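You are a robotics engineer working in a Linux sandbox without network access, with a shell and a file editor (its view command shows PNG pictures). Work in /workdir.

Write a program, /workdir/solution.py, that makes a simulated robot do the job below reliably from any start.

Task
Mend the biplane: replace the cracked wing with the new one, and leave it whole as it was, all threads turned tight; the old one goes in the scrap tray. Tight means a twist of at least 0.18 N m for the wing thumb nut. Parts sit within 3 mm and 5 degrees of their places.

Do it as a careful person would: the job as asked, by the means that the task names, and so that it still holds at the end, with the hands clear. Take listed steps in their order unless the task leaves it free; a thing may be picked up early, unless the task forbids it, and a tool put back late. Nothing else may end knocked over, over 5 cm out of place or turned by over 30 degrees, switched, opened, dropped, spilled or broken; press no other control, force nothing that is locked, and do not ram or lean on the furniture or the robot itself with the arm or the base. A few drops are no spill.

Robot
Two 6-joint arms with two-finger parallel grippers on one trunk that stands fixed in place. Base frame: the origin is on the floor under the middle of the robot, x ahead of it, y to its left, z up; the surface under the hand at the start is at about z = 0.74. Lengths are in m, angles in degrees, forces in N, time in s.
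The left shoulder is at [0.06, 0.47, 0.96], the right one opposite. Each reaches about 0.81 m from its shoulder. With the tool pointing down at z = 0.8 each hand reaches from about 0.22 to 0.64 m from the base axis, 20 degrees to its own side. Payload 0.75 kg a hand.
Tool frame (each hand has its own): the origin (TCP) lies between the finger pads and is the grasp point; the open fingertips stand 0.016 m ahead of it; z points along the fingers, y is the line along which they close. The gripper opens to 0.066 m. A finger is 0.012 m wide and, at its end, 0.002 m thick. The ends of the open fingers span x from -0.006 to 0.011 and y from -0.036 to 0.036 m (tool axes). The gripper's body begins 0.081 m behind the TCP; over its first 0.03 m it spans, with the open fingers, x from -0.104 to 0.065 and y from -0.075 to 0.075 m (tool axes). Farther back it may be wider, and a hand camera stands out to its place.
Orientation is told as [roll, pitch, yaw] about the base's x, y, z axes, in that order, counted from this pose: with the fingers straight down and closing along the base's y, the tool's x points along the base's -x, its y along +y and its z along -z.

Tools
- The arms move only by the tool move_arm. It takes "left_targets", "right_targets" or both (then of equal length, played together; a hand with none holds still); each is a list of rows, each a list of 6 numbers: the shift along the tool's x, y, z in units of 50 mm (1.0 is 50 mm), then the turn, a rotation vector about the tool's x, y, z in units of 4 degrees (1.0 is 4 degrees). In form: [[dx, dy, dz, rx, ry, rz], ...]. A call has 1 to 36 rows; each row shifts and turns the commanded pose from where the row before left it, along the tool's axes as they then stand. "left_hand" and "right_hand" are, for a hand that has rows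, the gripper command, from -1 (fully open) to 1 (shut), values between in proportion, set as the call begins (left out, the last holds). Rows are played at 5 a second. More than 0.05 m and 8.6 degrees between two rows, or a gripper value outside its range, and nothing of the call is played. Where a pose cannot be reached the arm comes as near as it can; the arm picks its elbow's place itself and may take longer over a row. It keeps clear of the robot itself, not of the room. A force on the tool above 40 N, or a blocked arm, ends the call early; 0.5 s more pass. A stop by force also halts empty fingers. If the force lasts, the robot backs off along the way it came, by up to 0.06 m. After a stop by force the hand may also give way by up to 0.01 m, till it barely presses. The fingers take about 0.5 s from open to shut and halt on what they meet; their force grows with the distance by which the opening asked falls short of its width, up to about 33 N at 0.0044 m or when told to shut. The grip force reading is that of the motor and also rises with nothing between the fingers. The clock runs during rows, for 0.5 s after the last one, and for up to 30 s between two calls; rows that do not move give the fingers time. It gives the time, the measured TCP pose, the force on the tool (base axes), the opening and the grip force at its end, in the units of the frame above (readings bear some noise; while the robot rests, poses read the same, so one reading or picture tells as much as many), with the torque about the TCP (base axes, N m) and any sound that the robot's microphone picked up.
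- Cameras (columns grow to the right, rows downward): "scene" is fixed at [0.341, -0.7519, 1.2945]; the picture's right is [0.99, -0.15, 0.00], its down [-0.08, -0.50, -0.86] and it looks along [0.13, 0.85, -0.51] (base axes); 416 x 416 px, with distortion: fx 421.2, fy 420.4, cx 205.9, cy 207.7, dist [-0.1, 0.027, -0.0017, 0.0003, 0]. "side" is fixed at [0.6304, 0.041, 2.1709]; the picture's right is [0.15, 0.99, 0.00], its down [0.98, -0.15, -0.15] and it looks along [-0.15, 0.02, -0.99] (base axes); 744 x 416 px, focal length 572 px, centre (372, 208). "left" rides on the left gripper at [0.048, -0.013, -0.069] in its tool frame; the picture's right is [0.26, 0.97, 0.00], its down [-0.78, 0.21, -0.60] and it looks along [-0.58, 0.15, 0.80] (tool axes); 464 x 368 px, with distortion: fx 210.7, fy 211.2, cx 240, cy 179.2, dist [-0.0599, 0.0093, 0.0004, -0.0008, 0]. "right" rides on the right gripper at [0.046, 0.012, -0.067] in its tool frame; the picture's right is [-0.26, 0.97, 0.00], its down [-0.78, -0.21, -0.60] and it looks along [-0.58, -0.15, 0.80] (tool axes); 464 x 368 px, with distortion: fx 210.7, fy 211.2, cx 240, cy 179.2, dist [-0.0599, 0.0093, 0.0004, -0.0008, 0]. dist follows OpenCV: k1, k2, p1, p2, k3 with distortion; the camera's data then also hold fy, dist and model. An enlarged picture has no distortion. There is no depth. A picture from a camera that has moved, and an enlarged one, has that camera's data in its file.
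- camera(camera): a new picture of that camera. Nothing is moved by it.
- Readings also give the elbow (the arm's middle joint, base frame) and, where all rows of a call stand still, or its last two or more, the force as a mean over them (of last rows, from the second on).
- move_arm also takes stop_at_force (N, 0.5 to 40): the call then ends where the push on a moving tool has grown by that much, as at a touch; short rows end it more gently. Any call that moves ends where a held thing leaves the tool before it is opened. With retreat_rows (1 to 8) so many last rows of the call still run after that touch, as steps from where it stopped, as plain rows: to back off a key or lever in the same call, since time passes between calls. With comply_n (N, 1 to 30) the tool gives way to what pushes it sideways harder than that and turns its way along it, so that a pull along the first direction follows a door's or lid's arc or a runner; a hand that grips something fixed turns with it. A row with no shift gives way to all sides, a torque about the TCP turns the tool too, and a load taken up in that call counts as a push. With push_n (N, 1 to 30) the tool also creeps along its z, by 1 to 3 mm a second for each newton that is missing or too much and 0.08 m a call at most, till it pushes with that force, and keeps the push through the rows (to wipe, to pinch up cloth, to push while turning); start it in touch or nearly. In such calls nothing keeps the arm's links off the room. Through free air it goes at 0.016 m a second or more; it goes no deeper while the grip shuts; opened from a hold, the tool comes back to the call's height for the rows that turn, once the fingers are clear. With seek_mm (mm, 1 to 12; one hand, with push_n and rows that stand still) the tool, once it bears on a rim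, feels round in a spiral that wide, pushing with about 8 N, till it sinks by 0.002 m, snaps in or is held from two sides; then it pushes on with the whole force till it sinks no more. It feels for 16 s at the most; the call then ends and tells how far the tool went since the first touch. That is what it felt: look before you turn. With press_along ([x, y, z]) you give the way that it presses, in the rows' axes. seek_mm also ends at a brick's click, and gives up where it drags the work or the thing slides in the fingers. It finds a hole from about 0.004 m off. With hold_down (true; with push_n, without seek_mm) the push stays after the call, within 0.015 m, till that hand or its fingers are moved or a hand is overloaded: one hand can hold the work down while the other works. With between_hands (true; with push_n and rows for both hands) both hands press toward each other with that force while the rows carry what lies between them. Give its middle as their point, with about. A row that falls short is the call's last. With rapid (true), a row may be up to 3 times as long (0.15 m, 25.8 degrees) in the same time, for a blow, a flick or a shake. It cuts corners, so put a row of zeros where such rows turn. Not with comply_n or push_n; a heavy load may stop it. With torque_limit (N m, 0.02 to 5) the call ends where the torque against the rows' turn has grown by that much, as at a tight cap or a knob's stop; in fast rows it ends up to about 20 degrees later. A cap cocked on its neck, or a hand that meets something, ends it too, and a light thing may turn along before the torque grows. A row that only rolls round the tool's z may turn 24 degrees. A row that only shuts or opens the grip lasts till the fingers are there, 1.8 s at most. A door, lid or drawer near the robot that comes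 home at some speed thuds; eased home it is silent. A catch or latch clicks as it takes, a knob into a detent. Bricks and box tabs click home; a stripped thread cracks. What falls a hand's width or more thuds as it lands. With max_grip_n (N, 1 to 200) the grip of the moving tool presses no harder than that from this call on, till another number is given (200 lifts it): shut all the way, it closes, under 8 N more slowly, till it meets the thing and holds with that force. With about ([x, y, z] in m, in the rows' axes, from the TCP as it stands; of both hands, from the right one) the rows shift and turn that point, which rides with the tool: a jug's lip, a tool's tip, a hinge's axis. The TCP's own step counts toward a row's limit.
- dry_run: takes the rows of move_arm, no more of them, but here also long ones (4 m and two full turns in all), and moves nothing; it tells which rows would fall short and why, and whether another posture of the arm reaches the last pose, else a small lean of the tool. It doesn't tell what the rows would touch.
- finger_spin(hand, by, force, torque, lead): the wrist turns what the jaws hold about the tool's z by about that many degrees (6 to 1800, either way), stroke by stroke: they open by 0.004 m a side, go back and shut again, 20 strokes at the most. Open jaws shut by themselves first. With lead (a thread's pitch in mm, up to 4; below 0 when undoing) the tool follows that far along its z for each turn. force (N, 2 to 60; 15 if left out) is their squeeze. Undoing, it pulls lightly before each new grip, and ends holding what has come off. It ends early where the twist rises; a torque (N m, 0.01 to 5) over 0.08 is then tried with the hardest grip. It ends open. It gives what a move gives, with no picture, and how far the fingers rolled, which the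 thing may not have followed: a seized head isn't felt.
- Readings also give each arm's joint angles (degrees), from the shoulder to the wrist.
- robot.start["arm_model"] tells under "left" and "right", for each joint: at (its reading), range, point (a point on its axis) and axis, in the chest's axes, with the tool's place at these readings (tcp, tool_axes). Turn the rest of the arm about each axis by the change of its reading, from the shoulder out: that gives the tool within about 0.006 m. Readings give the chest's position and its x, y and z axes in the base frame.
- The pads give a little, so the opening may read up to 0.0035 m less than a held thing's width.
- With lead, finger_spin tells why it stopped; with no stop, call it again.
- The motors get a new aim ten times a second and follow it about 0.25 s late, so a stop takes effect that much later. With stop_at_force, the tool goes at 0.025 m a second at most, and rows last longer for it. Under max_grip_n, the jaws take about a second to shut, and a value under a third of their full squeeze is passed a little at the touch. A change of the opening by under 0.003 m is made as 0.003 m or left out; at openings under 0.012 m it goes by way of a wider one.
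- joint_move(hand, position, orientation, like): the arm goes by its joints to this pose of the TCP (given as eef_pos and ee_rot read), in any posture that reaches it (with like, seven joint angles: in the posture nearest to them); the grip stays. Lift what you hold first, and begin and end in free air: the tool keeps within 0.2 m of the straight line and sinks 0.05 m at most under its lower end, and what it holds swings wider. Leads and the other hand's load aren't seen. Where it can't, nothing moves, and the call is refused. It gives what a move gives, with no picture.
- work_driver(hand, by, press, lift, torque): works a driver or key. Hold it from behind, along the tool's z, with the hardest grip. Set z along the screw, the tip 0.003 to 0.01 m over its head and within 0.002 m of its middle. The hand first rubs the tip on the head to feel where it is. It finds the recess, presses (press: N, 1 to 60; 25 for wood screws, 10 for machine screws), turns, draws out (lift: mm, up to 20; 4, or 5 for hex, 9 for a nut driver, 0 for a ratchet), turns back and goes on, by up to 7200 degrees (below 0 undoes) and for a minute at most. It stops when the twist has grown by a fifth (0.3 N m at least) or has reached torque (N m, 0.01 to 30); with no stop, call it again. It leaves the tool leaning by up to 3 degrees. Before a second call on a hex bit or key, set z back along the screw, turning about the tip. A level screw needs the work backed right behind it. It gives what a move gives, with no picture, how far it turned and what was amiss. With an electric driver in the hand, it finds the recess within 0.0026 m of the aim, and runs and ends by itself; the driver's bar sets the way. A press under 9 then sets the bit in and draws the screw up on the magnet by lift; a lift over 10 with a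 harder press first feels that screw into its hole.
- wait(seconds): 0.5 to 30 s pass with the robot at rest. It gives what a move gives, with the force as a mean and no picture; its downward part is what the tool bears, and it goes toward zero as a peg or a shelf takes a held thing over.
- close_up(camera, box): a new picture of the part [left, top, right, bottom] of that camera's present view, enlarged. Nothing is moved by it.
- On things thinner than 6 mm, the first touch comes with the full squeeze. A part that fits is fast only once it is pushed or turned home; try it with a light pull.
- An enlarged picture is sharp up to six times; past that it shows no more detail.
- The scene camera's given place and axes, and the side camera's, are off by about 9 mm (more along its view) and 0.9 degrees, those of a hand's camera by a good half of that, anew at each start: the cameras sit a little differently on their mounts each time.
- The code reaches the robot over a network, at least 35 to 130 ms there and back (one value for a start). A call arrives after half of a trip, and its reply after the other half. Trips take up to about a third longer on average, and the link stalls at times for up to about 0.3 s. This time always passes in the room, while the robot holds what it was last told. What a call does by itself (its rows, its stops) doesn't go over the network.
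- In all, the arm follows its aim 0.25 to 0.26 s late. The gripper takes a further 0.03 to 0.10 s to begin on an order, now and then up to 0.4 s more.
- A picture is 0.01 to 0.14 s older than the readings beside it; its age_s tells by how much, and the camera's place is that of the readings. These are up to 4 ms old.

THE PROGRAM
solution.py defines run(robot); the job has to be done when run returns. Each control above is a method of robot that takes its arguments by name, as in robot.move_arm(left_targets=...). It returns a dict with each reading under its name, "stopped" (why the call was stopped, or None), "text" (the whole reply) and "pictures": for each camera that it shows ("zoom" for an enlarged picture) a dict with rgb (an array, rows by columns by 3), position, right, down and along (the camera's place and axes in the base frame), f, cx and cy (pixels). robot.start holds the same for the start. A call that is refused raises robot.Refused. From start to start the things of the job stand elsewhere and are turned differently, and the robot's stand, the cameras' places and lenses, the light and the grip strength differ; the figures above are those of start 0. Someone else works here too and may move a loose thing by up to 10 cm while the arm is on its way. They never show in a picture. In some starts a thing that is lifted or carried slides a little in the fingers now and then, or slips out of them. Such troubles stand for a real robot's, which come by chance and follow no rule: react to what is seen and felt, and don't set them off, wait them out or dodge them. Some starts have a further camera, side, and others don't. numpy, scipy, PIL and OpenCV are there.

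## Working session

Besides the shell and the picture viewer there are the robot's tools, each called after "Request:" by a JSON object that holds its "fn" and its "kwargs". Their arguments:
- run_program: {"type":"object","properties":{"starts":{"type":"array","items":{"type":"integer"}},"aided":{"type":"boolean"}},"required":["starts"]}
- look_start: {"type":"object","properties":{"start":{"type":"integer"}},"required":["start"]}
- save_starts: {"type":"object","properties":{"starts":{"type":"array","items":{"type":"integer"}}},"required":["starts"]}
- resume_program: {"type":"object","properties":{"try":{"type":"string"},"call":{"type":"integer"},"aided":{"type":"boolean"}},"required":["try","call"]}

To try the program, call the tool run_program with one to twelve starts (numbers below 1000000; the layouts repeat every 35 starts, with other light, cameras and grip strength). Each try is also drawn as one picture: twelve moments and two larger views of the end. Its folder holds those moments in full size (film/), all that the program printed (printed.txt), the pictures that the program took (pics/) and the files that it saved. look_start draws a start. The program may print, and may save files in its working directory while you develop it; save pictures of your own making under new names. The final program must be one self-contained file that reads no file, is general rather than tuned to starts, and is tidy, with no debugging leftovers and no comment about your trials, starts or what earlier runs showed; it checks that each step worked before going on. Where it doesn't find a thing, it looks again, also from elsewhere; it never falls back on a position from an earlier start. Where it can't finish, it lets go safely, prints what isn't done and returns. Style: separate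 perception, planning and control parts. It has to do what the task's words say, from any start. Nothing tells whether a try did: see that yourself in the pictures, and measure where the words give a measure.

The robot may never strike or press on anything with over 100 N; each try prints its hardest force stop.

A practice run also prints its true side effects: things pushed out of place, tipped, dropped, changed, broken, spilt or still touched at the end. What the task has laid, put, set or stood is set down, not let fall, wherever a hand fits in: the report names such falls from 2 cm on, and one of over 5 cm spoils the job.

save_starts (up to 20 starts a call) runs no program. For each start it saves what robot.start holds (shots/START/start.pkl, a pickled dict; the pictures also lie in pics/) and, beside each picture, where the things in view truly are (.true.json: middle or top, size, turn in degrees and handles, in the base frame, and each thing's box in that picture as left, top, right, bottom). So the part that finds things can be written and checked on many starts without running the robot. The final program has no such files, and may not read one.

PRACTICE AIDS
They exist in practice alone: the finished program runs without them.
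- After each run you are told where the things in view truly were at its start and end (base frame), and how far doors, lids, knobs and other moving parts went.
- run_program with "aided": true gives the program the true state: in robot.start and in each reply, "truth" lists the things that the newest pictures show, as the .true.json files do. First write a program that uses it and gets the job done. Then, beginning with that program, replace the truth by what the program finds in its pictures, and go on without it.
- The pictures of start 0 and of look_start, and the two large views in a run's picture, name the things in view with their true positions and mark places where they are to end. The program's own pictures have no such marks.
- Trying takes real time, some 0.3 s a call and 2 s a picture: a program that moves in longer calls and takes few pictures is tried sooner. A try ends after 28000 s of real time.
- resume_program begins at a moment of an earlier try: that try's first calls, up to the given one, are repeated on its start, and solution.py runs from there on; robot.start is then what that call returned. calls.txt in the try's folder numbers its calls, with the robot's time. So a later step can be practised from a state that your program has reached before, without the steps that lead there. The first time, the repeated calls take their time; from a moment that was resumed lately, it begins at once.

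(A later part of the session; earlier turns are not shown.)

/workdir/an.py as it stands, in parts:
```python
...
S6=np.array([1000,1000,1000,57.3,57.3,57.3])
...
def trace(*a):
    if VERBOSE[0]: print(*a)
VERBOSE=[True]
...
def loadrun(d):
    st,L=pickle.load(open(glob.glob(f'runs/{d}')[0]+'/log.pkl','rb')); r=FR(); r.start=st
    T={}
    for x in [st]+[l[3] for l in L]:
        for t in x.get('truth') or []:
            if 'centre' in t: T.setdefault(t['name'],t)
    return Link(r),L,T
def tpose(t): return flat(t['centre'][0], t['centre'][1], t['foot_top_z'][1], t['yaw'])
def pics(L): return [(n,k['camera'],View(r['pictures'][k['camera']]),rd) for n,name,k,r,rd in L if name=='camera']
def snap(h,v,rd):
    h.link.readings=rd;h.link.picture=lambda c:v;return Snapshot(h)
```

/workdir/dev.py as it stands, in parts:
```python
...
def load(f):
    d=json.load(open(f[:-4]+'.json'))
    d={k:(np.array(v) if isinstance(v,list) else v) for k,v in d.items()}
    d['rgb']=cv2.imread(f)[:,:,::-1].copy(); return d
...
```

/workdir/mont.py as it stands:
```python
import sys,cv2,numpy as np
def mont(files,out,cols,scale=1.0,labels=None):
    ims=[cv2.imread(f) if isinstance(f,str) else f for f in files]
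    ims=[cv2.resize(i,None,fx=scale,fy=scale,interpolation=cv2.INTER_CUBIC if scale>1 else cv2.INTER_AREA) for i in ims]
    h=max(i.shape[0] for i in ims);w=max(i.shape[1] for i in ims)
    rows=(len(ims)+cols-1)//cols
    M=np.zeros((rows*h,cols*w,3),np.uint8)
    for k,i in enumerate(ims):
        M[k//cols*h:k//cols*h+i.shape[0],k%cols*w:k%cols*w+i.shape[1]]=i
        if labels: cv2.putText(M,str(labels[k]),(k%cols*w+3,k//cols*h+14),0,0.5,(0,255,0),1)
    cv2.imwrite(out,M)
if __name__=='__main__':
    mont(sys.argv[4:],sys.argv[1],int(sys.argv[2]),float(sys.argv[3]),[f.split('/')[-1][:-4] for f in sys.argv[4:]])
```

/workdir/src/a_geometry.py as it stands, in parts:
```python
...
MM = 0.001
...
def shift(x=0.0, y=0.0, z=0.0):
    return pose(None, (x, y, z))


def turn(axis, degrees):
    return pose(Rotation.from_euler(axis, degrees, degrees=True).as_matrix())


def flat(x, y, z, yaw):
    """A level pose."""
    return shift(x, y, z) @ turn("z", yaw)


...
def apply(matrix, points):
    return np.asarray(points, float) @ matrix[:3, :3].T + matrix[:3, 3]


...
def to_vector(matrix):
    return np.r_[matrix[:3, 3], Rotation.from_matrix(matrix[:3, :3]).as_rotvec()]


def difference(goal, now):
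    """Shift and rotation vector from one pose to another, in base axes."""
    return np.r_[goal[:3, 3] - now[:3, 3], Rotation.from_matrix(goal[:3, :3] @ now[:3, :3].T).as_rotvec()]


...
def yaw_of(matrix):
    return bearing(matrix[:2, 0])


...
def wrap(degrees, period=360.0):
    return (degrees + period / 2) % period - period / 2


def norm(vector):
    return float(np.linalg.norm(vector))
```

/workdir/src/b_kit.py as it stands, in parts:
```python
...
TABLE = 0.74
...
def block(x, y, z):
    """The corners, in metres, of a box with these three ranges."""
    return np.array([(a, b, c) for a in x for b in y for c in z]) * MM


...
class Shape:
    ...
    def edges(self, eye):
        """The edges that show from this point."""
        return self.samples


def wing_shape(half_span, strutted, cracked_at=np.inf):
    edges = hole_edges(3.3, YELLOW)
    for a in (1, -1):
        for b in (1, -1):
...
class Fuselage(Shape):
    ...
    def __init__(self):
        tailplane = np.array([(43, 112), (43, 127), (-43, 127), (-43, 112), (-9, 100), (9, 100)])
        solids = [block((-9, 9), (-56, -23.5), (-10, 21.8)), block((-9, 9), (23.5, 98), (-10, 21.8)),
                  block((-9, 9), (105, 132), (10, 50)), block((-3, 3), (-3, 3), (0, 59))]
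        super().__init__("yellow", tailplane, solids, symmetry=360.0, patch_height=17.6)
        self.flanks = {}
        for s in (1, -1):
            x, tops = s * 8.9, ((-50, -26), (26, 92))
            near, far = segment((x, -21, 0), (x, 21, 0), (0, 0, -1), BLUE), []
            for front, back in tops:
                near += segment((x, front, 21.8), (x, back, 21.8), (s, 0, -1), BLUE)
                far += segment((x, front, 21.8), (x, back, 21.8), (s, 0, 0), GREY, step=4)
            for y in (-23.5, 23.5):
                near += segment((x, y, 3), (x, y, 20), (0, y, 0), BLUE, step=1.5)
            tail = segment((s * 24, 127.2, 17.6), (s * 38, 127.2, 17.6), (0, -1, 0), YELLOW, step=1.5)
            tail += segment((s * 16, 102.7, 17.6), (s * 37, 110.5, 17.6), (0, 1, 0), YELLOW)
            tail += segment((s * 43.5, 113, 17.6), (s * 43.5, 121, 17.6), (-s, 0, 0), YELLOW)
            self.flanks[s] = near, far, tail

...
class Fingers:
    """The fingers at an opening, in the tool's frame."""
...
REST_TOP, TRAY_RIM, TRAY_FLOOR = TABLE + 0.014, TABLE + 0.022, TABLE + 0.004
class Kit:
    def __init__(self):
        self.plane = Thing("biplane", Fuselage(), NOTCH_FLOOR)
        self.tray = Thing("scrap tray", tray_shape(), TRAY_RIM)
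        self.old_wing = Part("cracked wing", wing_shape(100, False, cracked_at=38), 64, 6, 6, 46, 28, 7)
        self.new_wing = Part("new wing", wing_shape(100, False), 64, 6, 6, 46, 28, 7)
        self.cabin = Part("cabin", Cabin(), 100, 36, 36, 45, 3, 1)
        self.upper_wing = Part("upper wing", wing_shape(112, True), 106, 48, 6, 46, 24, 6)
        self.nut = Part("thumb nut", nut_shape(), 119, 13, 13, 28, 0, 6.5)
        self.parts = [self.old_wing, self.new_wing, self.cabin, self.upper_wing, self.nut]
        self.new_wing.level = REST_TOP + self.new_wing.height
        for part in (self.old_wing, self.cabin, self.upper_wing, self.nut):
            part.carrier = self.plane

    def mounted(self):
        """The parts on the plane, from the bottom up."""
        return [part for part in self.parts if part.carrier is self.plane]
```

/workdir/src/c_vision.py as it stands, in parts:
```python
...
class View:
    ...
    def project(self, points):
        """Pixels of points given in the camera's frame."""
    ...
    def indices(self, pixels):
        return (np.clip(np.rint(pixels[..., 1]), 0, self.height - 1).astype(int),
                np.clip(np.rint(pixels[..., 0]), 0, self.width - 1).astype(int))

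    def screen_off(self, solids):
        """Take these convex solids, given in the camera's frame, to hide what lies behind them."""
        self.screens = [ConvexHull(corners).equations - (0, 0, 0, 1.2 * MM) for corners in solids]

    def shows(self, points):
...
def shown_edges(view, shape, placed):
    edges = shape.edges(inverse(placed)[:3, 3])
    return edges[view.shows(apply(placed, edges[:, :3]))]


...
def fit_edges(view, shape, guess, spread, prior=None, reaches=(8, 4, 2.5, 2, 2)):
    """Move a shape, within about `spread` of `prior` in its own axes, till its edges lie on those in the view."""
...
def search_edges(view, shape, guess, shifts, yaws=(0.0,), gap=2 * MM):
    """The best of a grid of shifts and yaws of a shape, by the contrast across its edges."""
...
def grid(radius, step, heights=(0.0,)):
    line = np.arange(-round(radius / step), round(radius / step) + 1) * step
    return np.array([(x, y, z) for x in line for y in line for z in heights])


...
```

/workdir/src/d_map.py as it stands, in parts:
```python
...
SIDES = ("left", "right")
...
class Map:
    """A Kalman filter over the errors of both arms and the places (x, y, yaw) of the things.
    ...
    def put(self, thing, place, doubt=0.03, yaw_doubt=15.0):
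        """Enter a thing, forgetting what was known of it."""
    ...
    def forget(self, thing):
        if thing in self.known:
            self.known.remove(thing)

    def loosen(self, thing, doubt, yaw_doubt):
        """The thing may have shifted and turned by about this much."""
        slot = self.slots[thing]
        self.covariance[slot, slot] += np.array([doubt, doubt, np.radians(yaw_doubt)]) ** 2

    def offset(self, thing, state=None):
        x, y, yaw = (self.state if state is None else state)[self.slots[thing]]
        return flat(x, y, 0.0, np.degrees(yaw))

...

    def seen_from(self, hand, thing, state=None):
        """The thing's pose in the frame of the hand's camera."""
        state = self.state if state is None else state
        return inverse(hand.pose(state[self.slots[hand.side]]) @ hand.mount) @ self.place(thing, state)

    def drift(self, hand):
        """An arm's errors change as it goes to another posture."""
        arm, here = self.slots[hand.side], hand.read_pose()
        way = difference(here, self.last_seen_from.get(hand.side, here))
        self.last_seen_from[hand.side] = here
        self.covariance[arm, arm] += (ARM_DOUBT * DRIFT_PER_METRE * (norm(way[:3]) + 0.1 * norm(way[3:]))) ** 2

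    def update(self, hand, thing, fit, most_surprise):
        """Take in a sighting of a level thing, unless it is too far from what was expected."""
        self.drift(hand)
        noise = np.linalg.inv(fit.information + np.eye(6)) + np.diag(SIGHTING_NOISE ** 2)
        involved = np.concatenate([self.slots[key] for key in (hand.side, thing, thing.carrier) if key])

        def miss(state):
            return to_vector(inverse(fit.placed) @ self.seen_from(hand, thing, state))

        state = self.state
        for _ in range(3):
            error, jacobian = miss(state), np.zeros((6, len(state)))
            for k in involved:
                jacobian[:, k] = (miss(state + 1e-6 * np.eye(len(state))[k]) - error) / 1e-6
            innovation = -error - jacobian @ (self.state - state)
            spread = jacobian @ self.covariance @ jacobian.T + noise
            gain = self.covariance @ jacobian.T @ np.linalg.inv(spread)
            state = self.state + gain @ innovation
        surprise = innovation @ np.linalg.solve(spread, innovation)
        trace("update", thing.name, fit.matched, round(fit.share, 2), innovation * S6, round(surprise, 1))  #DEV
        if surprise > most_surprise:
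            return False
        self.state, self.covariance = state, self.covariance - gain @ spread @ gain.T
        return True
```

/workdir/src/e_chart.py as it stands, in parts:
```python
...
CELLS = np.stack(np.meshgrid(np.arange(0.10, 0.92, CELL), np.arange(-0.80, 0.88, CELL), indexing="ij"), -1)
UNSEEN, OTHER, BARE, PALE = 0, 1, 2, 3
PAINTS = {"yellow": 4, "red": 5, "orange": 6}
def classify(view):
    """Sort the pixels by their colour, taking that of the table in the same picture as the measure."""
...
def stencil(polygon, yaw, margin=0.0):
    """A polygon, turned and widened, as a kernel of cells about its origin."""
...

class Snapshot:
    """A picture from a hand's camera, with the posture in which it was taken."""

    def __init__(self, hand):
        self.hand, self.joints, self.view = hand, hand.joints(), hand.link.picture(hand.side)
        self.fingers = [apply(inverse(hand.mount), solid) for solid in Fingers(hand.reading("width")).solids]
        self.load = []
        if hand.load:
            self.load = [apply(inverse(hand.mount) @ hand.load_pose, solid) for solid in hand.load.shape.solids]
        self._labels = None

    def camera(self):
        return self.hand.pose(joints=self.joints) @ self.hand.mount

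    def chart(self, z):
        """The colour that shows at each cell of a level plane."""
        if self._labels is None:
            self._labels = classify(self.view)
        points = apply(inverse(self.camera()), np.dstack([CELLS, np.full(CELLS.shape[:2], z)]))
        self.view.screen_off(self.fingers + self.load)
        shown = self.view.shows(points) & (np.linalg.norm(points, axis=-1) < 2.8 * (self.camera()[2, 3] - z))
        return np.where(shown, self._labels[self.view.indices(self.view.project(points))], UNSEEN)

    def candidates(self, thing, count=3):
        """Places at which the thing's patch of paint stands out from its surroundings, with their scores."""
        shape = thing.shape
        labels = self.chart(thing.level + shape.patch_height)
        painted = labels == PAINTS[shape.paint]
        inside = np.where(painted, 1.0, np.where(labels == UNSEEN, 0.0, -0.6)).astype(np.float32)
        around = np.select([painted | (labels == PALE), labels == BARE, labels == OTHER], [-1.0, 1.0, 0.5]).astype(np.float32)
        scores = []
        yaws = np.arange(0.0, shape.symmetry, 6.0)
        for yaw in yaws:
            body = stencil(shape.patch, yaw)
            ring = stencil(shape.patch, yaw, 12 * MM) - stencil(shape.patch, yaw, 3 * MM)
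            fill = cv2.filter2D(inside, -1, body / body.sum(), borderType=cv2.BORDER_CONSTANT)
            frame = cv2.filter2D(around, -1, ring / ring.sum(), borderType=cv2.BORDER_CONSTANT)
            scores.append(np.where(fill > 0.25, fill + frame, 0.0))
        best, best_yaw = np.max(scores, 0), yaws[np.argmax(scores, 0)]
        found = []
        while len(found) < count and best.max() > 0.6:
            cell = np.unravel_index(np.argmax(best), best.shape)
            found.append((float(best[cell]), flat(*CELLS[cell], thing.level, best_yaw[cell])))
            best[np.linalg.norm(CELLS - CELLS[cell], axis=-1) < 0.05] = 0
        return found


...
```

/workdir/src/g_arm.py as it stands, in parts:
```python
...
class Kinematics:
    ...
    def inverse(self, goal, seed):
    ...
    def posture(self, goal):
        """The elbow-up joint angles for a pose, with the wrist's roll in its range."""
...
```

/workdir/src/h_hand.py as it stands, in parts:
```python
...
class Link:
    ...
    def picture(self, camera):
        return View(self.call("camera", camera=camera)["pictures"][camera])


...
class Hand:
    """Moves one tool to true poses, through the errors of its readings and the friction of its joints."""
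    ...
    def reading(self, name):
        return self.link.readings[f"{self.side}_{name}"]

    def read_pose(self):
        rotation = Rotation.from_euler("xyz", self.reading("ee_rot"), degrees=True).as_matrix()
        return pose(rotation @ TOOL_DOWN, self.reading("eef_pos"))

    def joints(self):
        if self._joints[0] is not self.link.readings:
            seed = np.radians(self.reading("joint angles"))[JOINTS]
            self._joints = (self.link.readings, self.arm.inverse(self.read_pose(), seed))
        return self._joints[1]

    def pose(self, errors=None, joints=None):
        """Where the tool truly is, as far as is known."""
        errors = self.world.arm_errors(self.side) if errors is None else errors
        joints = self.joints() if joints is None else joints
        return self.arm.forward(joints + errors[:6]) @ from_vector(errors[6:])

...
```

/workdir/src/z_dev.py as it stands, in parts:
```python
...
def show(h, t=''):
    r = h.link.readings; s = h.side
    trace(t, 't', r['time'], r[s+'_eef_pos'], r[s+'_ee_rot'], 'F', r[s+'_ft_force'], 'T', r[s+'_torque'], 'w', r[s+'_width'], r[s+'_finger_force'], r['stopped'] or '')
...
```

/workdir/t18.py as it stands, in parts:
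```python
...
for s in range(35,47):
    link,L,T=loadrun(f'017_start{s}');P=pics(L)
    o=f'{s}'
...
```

View /workdir/tmp/m.png

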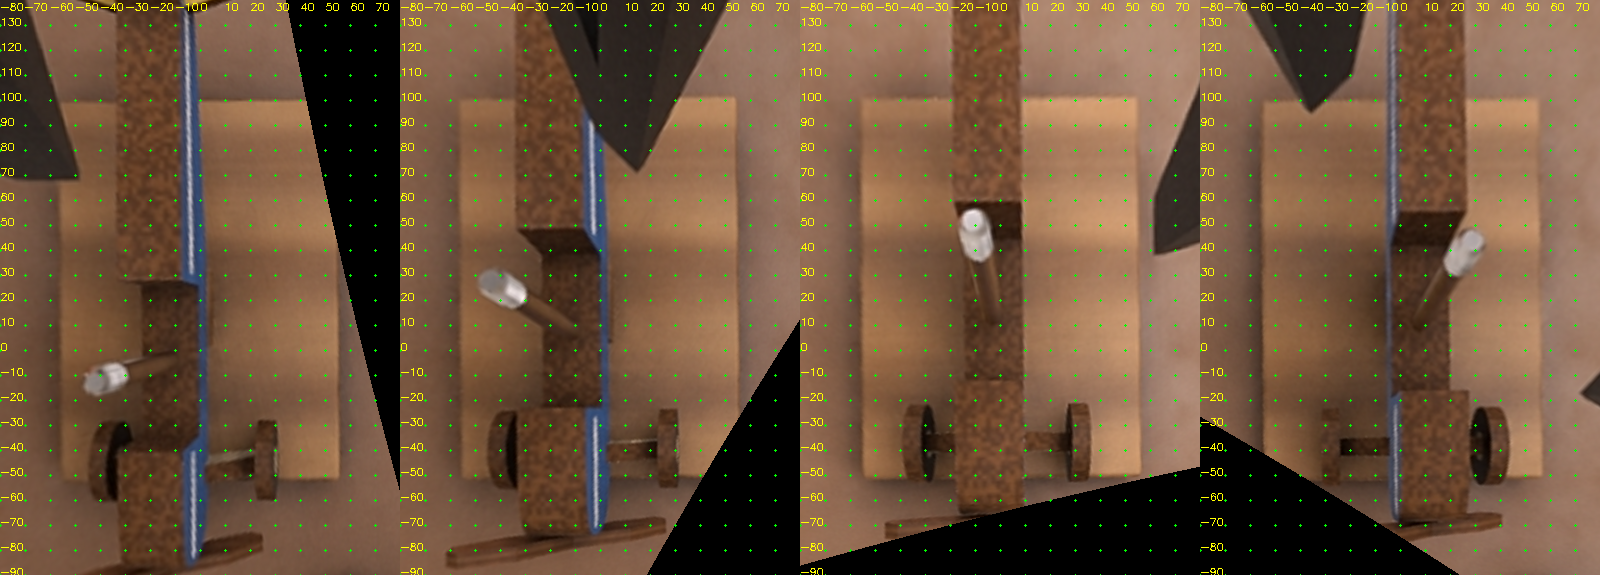

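```bash
cd /workdir && python3 - <<'E'
s=open('src/b_kit.py').read()
s=s.replace("block((-9, 9), (105, 132), (10, 50)), block((-3, 3), (-3, 3), (0, 59))]","block((-9, 9), (105, 132), (10, 50)), block((-3, 3), (-3, 3), (0, 59)),\n                  block((-36, 36), (-65, -57), (5, 25)), block((-55, 55), (-51, 100), (-58, -46))]")
s=s.replace("""        self.new_wing.level = REST_TOP""","""        self.things = [self.plane, self.tray] + self.parts
        self.new_wing.level = REST_TOP""")
open('src/b_kit.py','w').write(s)

s=open('src/d_map.py').read()
s=s.replace('''    def seen_from(self, hand, thing, state=None):
        """The thing's pose in the frame of the hand's camera."""
        state = self.state if state is None else state
        return inverse(hand.pose(state[self.slots[hand.side]]) @ hand.mount) @ self.place(thing, state)

    def drift(self, hand):
        """An arm's errors change as it goes to another posture."""
        arm, here = self.slots[hand.side], hand.read_pose()
        way = difference(here, self.last_seen_from.get(hand.side, here))
        self.last_seen_from[hand.side] = here
''','''    def seen_in(self, shot, thing, state=None):
        """The thing's pose in the frame of the camera that took a snapshot."""
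        state = self.state if state is None else state
        return inverse(shot.camera(state[self.slots[shot.side]])) @ self.place(thing, state)

    def drift(self, shot):
        """An arm's errors change as it goes to another posture."""
        arm, here = self.slots[shot.side], shot.camera(np.zeros(12))
        way = difference(here, self.last_seen_from.get(shot.side, here))
        self.last_seen_from[shot.side] = here
''')
s=s.replace("def update(self, hand, thing","def update(self, shot, thing").replace("self.drift(hand)","self.drift(shot)").replace("(hand.side, thing,","(shot.side, thing,").replace("self.seen_from(hand, thing, state)","self.seen_in(shot, thing, state)")
open('src/d_map.py','w').write(s)

s=open('src/e_chart.py').read()
a=s.index('class Snapshot:')
s=s[:a]+'''class Snapshot:
    """A picture from a hand's camera, with the posture in which it was taken."""

    def __init__(self, hand):
        self.hand, self.side, self.joints = hand, hand.side, hand.joints()
        self.fingers = [apply(inverse(hand.mount), solid) for solid in Fingers(hand.reading("width")).solids]
        self.load, self.load_pose = hand.load, hand.load_pose
        self.view = hand.link.picture(hand.side)
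        self._labels = None

    def camera(self, errors=None):
        return self.hand.pose(errors, self.joints) @ self.hand.mount

    def own_solids(self):
        """The fingers and what they hold, in the camera's frame."""
        held = self.load.shape.solids if self.load else []
        return self.fingers + [apply(inverse(self.hand.mount) @ self.load_pose, solid) for solid in held]

    def chart(self, z):
        """The colour that shows at each cell of a level plane."""
        if self._labels is None:
            self._labels = classify(self.view)
        camera = self.camera()
        points = apply(inverse(camera), np.dstack([CELLS, np.full(CELLS.shape[:2], z)]))
        near = np.linalg.norm(points, axis=-1) < 2.8 * (camera[2, 3] - z)
        labels = self._labels[self.view.indices(self.view.project(points[near]))]
        chart = np.full(near.shape, UNSEEN, np.uint8)
        chart[near] = np.where(self.view.shows(points[near]), labels, UNSEEN)
        return chart


def find_patches(chart, shape, count=2):
    """Where the shape's patch of paint stands out from its surroundings: score, x, y and yaw of the best places."""
    painted = chart == PAINTS[shape.paint]
    inside = np.where(painted, 1.0, np.where(chart == UNSEEN, 0.0, -0.6)).astype(np.float32)
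    around = np.select([painted | (chart == PALE), chart == BARE, chart == OTHER], [-1.0, 1.0, 0.5]).astype(np.float32)
    yaws, scores = np.arange(0.0, shape.symmetry, 6.0), []
    for yaw in yaws:
        body = stencil(shape.patch, yaw)
        ring = stencil(shape.patch, yaw, 12 * MM) - stencil(shape.patch, yaw, 3 * MM)
        fill = cv2.filter2D(inside, -1, body / body.sum(), borderType=cv2.BORDER_CONSTANT)
        frame = cv2.filter2D(around, -1, ring / ring.sum(), borderType=cv2.BORDER_CONSTANT)
        scores.append(np.where(fill > 0.25, fill + frame, 0.0))
    best, best_yaw = np.max(scores, 0), yaws[np.argmax(scores, 0)]
    found = []
    while len(found) < count and best.max() > 0.6:
        cell = np.unravel_index(np.argmax(best), best.shape)
        found.append((float(best[cell]), *CELLS[cell], best_yaw[cell]))
        best[np.linalg.norm(CELLS - CELLS[cell], axis=-1) < 0.05] = 0
    return found


def chart_heights(charts):
    """A rough height above the table for each cell: none where it shows bare, much where something pale stands."""
    charts = np.array(charts)
    bare = ((charts == BARE).sum(0) > 0.45 * (charts != UNSEEN).sum(0)).astype(np.uint8)
    for operation, size in ((cv2.MORPH_CLOSE, 3), (cv2.MORPH_OPEN, 7)):
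        bare = cv2.morphologyEx(bare, operation, np.ones((size, size), np.uint8))
    pale = ((charts == PALE).any(0) & (bare == 0)).astype(np.uint8)
    for operation, size in ((cv2.MORPH_OPEN, 3), (cv2.MORPH_CLOSE, 21)):
        pale = cv2.morphologyEx(pale, operation, np.ones((size, size), np.uint8))
    return np.where(pale > 0, 0.3, np.where(bare > 0, 0.0, 0.03)).astype(np.float32)


'''
open('src/e_chart.py','w').write(s)
E
cat > src/f_eyes.py <<'E'
# =============================================================================
# Perception: finding the things in snapshots
# =============================================================================

FREE_SPREAD = [0.02] * 3 + [0.08] * 3
HELD_SPREAD = [0.004, 0.002, 0.004, 0.015, 0.03, 0.1]


class Eyes:
    """Keeps the map in step with what the hands' cameras show."""

    def __init__(self, kit, world):
        self.kit, self.world = kit, world

    def screen(self, shot, but=()):
        """Mark what the hand and the known things hide in a snapshot."""
        others = [apply(self.world.seen_in(shot, thing), solid)
                  for thing in self.world.known if thing not in but for solid in thing.shape.solids]
        shot.view.screen_off(shot.own_solids() + others)

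    def fit_near(self, shot, shape, guess, radius):
        """The fit of a shape that lies within `radius` of a guess."""
        if radius > 5 * MM:
            step = max(radius / 8, 2 * MM)
            guess = search_edges(shot.view, shape, guess, grid(radius, step, (-2 * step, 0, 2 * step)), np.arange(-8, 9, 2), step)
        guess = search_edges(shot.view, shape, guess, grid(3 * MM, MM), shape.fine_yaws(), 1.5 * MM)
        return fit_edges(shot.view, shape, guess, FREE_SPREAD, reaches=(6, 4, 2.5, 2, 2))

    def take_in(self, shot, thing, fit):
        if self.world.update(shot, thing, fit, most_surprise=25):
            return True
        self.world.loosen(thing.carrier or thing, 0.02, 10.0)
        self.world.loosen(thing, 0.0, 2.0)
        return self.world.update(shot, thing, fit, most_surprise=60)

    def sight(self, shot, thing):
        """Measure a thing that is about where the map has it; tells whether it was there, upright and at its level."""
        self.screen(shot, but=[thing])
        guess = self.world.seen_in(shot, thing)
        if len(shown_edges(shot.view, thing.shape, guess)) < 30:
            return False
        for radius in (0.0, 0.016):
            fit = self.fit_near(shot, thing.shape, guess, radius)
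            if fit.good:
                return self.take_in(shot, thing, fit)
        trace("no sight", thing.name, fit.matched, round(fit.share, 2))  #DEV
        return False

    def top_wing(self):
        wings = [part for part in self.kit.mounted() if part not in (self.kit.cabin, self.kit.nut)]
        return wings[-1] if wings else None

    def sight_plane(self, shot):
        wing = self.top_wing()
        seen = wing is not None and self.sight(shot, wing)
        return self.sight(shot, self.kit.plane) or seen

    def sight_any(self, shot, thing):
        """Measure a thing; a mounted part goes by the plane."""
        if thing is self.kit.plane or thing.carrier:
            return self.sight_plane(shot)
        return self.sight(shot, thing)

    def sight_load(self, shot):
        """Measure how the held part sits in the fingers; tells whether that could be seen."""
        hand, view = shot.hand, shot.view
        shape, prior = hand.load.shape, inverse(hand.mount) @ hand.load_pose
        view.screen_off(shot.fingers)
        slides = np.array([(x, 0, z) for x in np.arange(-10, 10.5, 1.25) for z in np.arange(-6, 6.5, 1.5)]) * MM
        for shifts, pitches in ((np.zeros((1, 3)), [0]), (slides, [0, 4, -4, 8, -8, 14, -14])):
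            for pitch in pitches:
                tipped = prior @ turn("y", pitch)
                guess = search_edges(view, shape, tipped, shifts, shape.fine_yaws(), 1.5 * MM)
                fit = fit_edges(view, shape, guess, HELD_SPREAD, tipped, reaches=(6, 4, 2.5, 2, 2))
                if fit.good:
                    trace("load", hand.load.name, fit.matched, round(fit.share, 2), to_vector(inverse(prior) @ fit.placed) * S6)  #DEV
                    hand.load_pose = shot.load_pose = hand.mount @ fit.placed
                    return True
        trace("no load sight", hand.load.name, fit.matched, round(fit.share, 2))  #DEV
        return False

    def guesses(self, shots, thing, but):
        """Snapshots with a pose of the thing in each that its colour suggests, the likeliest first."""
        found = []
        for shot in shots:
            self.screen(shot, but)
            chart = shot.chart(thing.level + thing.shape.patch_height)
            for score, x, y, yaw in find_patches(chart, thing.shape):
                found.append((score, shot, inverse(shot.camera()) @ flat(x, y, thing.level, yaw)))
        return [(shot, guess) for _, shot, guess in sorted(found, key=lambda entry: -entry[0])]

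    def locate(self, shots, thing):
        """Find a thing anywhere in these snapshots and enter it in the map; tells whether it was found."""
        root = thing.carrier or thing
        group = [root] + self.kit.mounted() * (root is self.kit.plane)
        mark = (self.top_wing() if root is self.kit.plane else None) or root
        before = self.world.place(root) if root in self.world.known else None
        for shot, guess in self.guesses(shots, mark, but=group):
            self.screen(shot, but=group)
            flips = (0, 180) if mark.shape.symmetry == 360 else (0,)
            fit = max((self.fit_near(shot, mark.shape, guess @ turn("z", flip), 0.016) for flip in flips), key=lambda f: f.share)
            trace("guess", mark.name, (shot.camera() @ guess)[:3, 3] * 1000, fit.matched, round(fit.share, 2))  #DEV
            if not fit.good:
                continue
            place = shot.camera() @ fit.placed
            if mark is not root:
                place = self.facing(shot, fit.placed) @ inverse(self.world.offset(mark))
            elif before is not None:
                twist = yaw_of(before) - yaw_of(place)
                place = place @ turn("z", twist - wrap(twist, root.shape.symmetry))
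            self.world.put(root, place, 0.1, 30.0)
            fit.placed = fit.placed @ turn("z", nearest_turn(self.world.seen_in(shot, mark), fit.placed, mark.shape.symmetry))
            if self.world.update(shot, mark, fit, most_surprise=60):
                return True
        if before is not None:
            self.world.put(root, before)
        return False

    def facing(self, shot, wing):
        """The pose of a mounted wing, turned so that its y points to the plane's tail."""
        plane, drop = self.kit.plane, shift(z=self.kit.plane.level - self.top_wing().level)
        shot.view.screen_off(shot.own_solids() + [apply(wing, solid) for solid in self.top_wing().shape.solids])
        options = [wing @ turn("z", flip) for flip in (0, 180)]
        fits = [self.fit_near(shot, plane.shape, option @ drop, 0.0) for option in options]
        trace("facing", [(f.matched, round(f.share, 2)) for f in fits])  #DEV
        return shot.camera() @ options[int(np.argmax([fit.matched for fit in fits]))]

    def table_heights(self, shots):
        for shot in shots:
            self.screen(shot)
        return chart_heights([shot.chart(TABLE) for shot in shots])


def nearest_turn(wanted, actual, symmetry):
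    """The multiple of `symmetry` by which to turn a pose about its z so that it comes nearest to another."""
    twist = yaw_of(inverse(actual) @ wanted)
    return twist - wrap(twist, symmetry)


E
python3 - <<'E'
s=open('/workdir/src/b_kit.py').read()
s=s.replace('''        """The edges that show from this point."""
        return self.samples
''','''        """The edges that show from this point."""
        return self.samples

    def fine_yaws(self):
        """The turns to try round a good guess; a near-round thing may have any."""
        return np.arange(-15, 15, 3) if self.symmetry < 90 else (0, -1.5, 1.5, -3, 3)
''')
open('/workdir/src/b_kit.py','w').write(s)
E
cat > t19.py <<'E'
from an import *
import time
ims=[];VERBOSE[0]=len(sys.argv)>1
for s in ([int(a) for a in sys.argv[1:]] or range(35,47)):
    link,L,T=loadrun(f'017_start{s}');K=Kit();W=Map(K.things);H={x:Hand(link,W,x) for x in SIDES};E=Eyes(K,W)
    for p in K.mounted(): W.put(p,np.eye(4),.0003,2.);W.forget(p)
    A=[snap(H[c],v,rd) for n,c,v,rd in pics(L) if c!='scene'];S=A[:7];t0=time.time();o=f'{s}'
    for th,nm in((K.new_wing,'new wing'),(K.plane,'upper wing'),(K.tray,'scrap tray')):
        ok=E.locate(S,th);p=W.place(th);P=tpose(T[nm])
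        o+=f' | {nm}: {ok} {norm(p[:2,3]-P[:2,3])*1000:.0f},{wrap(yaw_of(p)-yaw_of(P),th.shape.symmetry):.0f}'
    W.known+=K.mounted()
    for x in S: o+=' '+''.join('x' if E.sight_any(x,t) else '.' for t in (K.new_wing,K.plane,K.tray))
    o+=' close '+''.join('x' if E.sight(x,t) else '.' for x,t in((A[7],K.upper_wing),(A[7],K.plane),(A[8],K.upper_wing),(A[8],K.plane),(A[-1],K.new_wing)))
    print(o,round(time.time()-t0,1))
    Hh=E.table_heights(S[3:]);im=np.zeros(Hh.shape+(3,),np.uint8);im[Hh==0]=(80,110,150);im[Hh>.1]=255
    ims.append(im[::-1,::-1])
mont(ims,'tmp/m.png',4)
E
python3 t19.py
```

```text
35 | new wing: True 10,2 | upper wing: True 11,2 | scrap tray: True 37,1 ..x ..x ... xx. xx. xx. x.. close xxxxx 15.7
36 | new wing: True 17,2 | upper wing: True 10,0 | scrap tray: True 43,-3 .xx .xx ..x xx. xx. x.. x.. close xxxxx 15.4
37 | new wing: True 8,-1 | upper wing: True 4,179 | scrap tray: True 40,0 .xx ..x ... xx. xxx x.. ... close x.x.x 15.9
38 | new wing: True 26,-1 | upper wing: False 590,-128 | scrap tray: True 46,-1 ..x ..x ... ... ..x x.. x.. close ....x 12.4
39 | new wing: True 6,-2 | upper wing: True 8,-1 | scrap tray: True 30,-2 ..x ..x ..x xx. xx. xx. x.. close xxxxx 11.8
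40 | new wing: True 21,1 | upper wing: True 5,-1 | scrap tray: True 51,-6 ..x .xx ... xx. xx. x.. x.. close xxxxx 15.3
41 | new wing: True 27,-1 | upper wing: True 2,-0 | scrap tray: True 37,-1 ..x ..x ... .x. xx. x.. xx. close xxxxx 16.8
42 | new wing: True 26,2 | upper wing: True 24,-0 | scrap tray: True 42,-2 ..x ..x ..x xx. xx. xx. xx. close xxxxx 15.6
43 | new wing: True 15,1 | upper wing: True 10,4 | scrap tray: True 20,4 ..x ..x ... .x. .x. x.. x.. close xxxxx 18.3
44 | new wing: True 19,5 | upper wing: True 15,4 | scrap tray: True 40,-3 ..x .xx ..x xx. xx. x.. x.. close xxxxx 15.5
45 | new wing: True 6,-2 | upper wing: True 9,-1 | scrap tray: True 39,-5 .xx ..x ... xx. xx. x.. x.. close xxxxx 15.5
46 | new wing: True 23,-0 | upper wing: True 26,-2 | scrap tray: True 21,-2 ..x ..x ... .x. .x. xx. xx. close xxxxx 16.3
```

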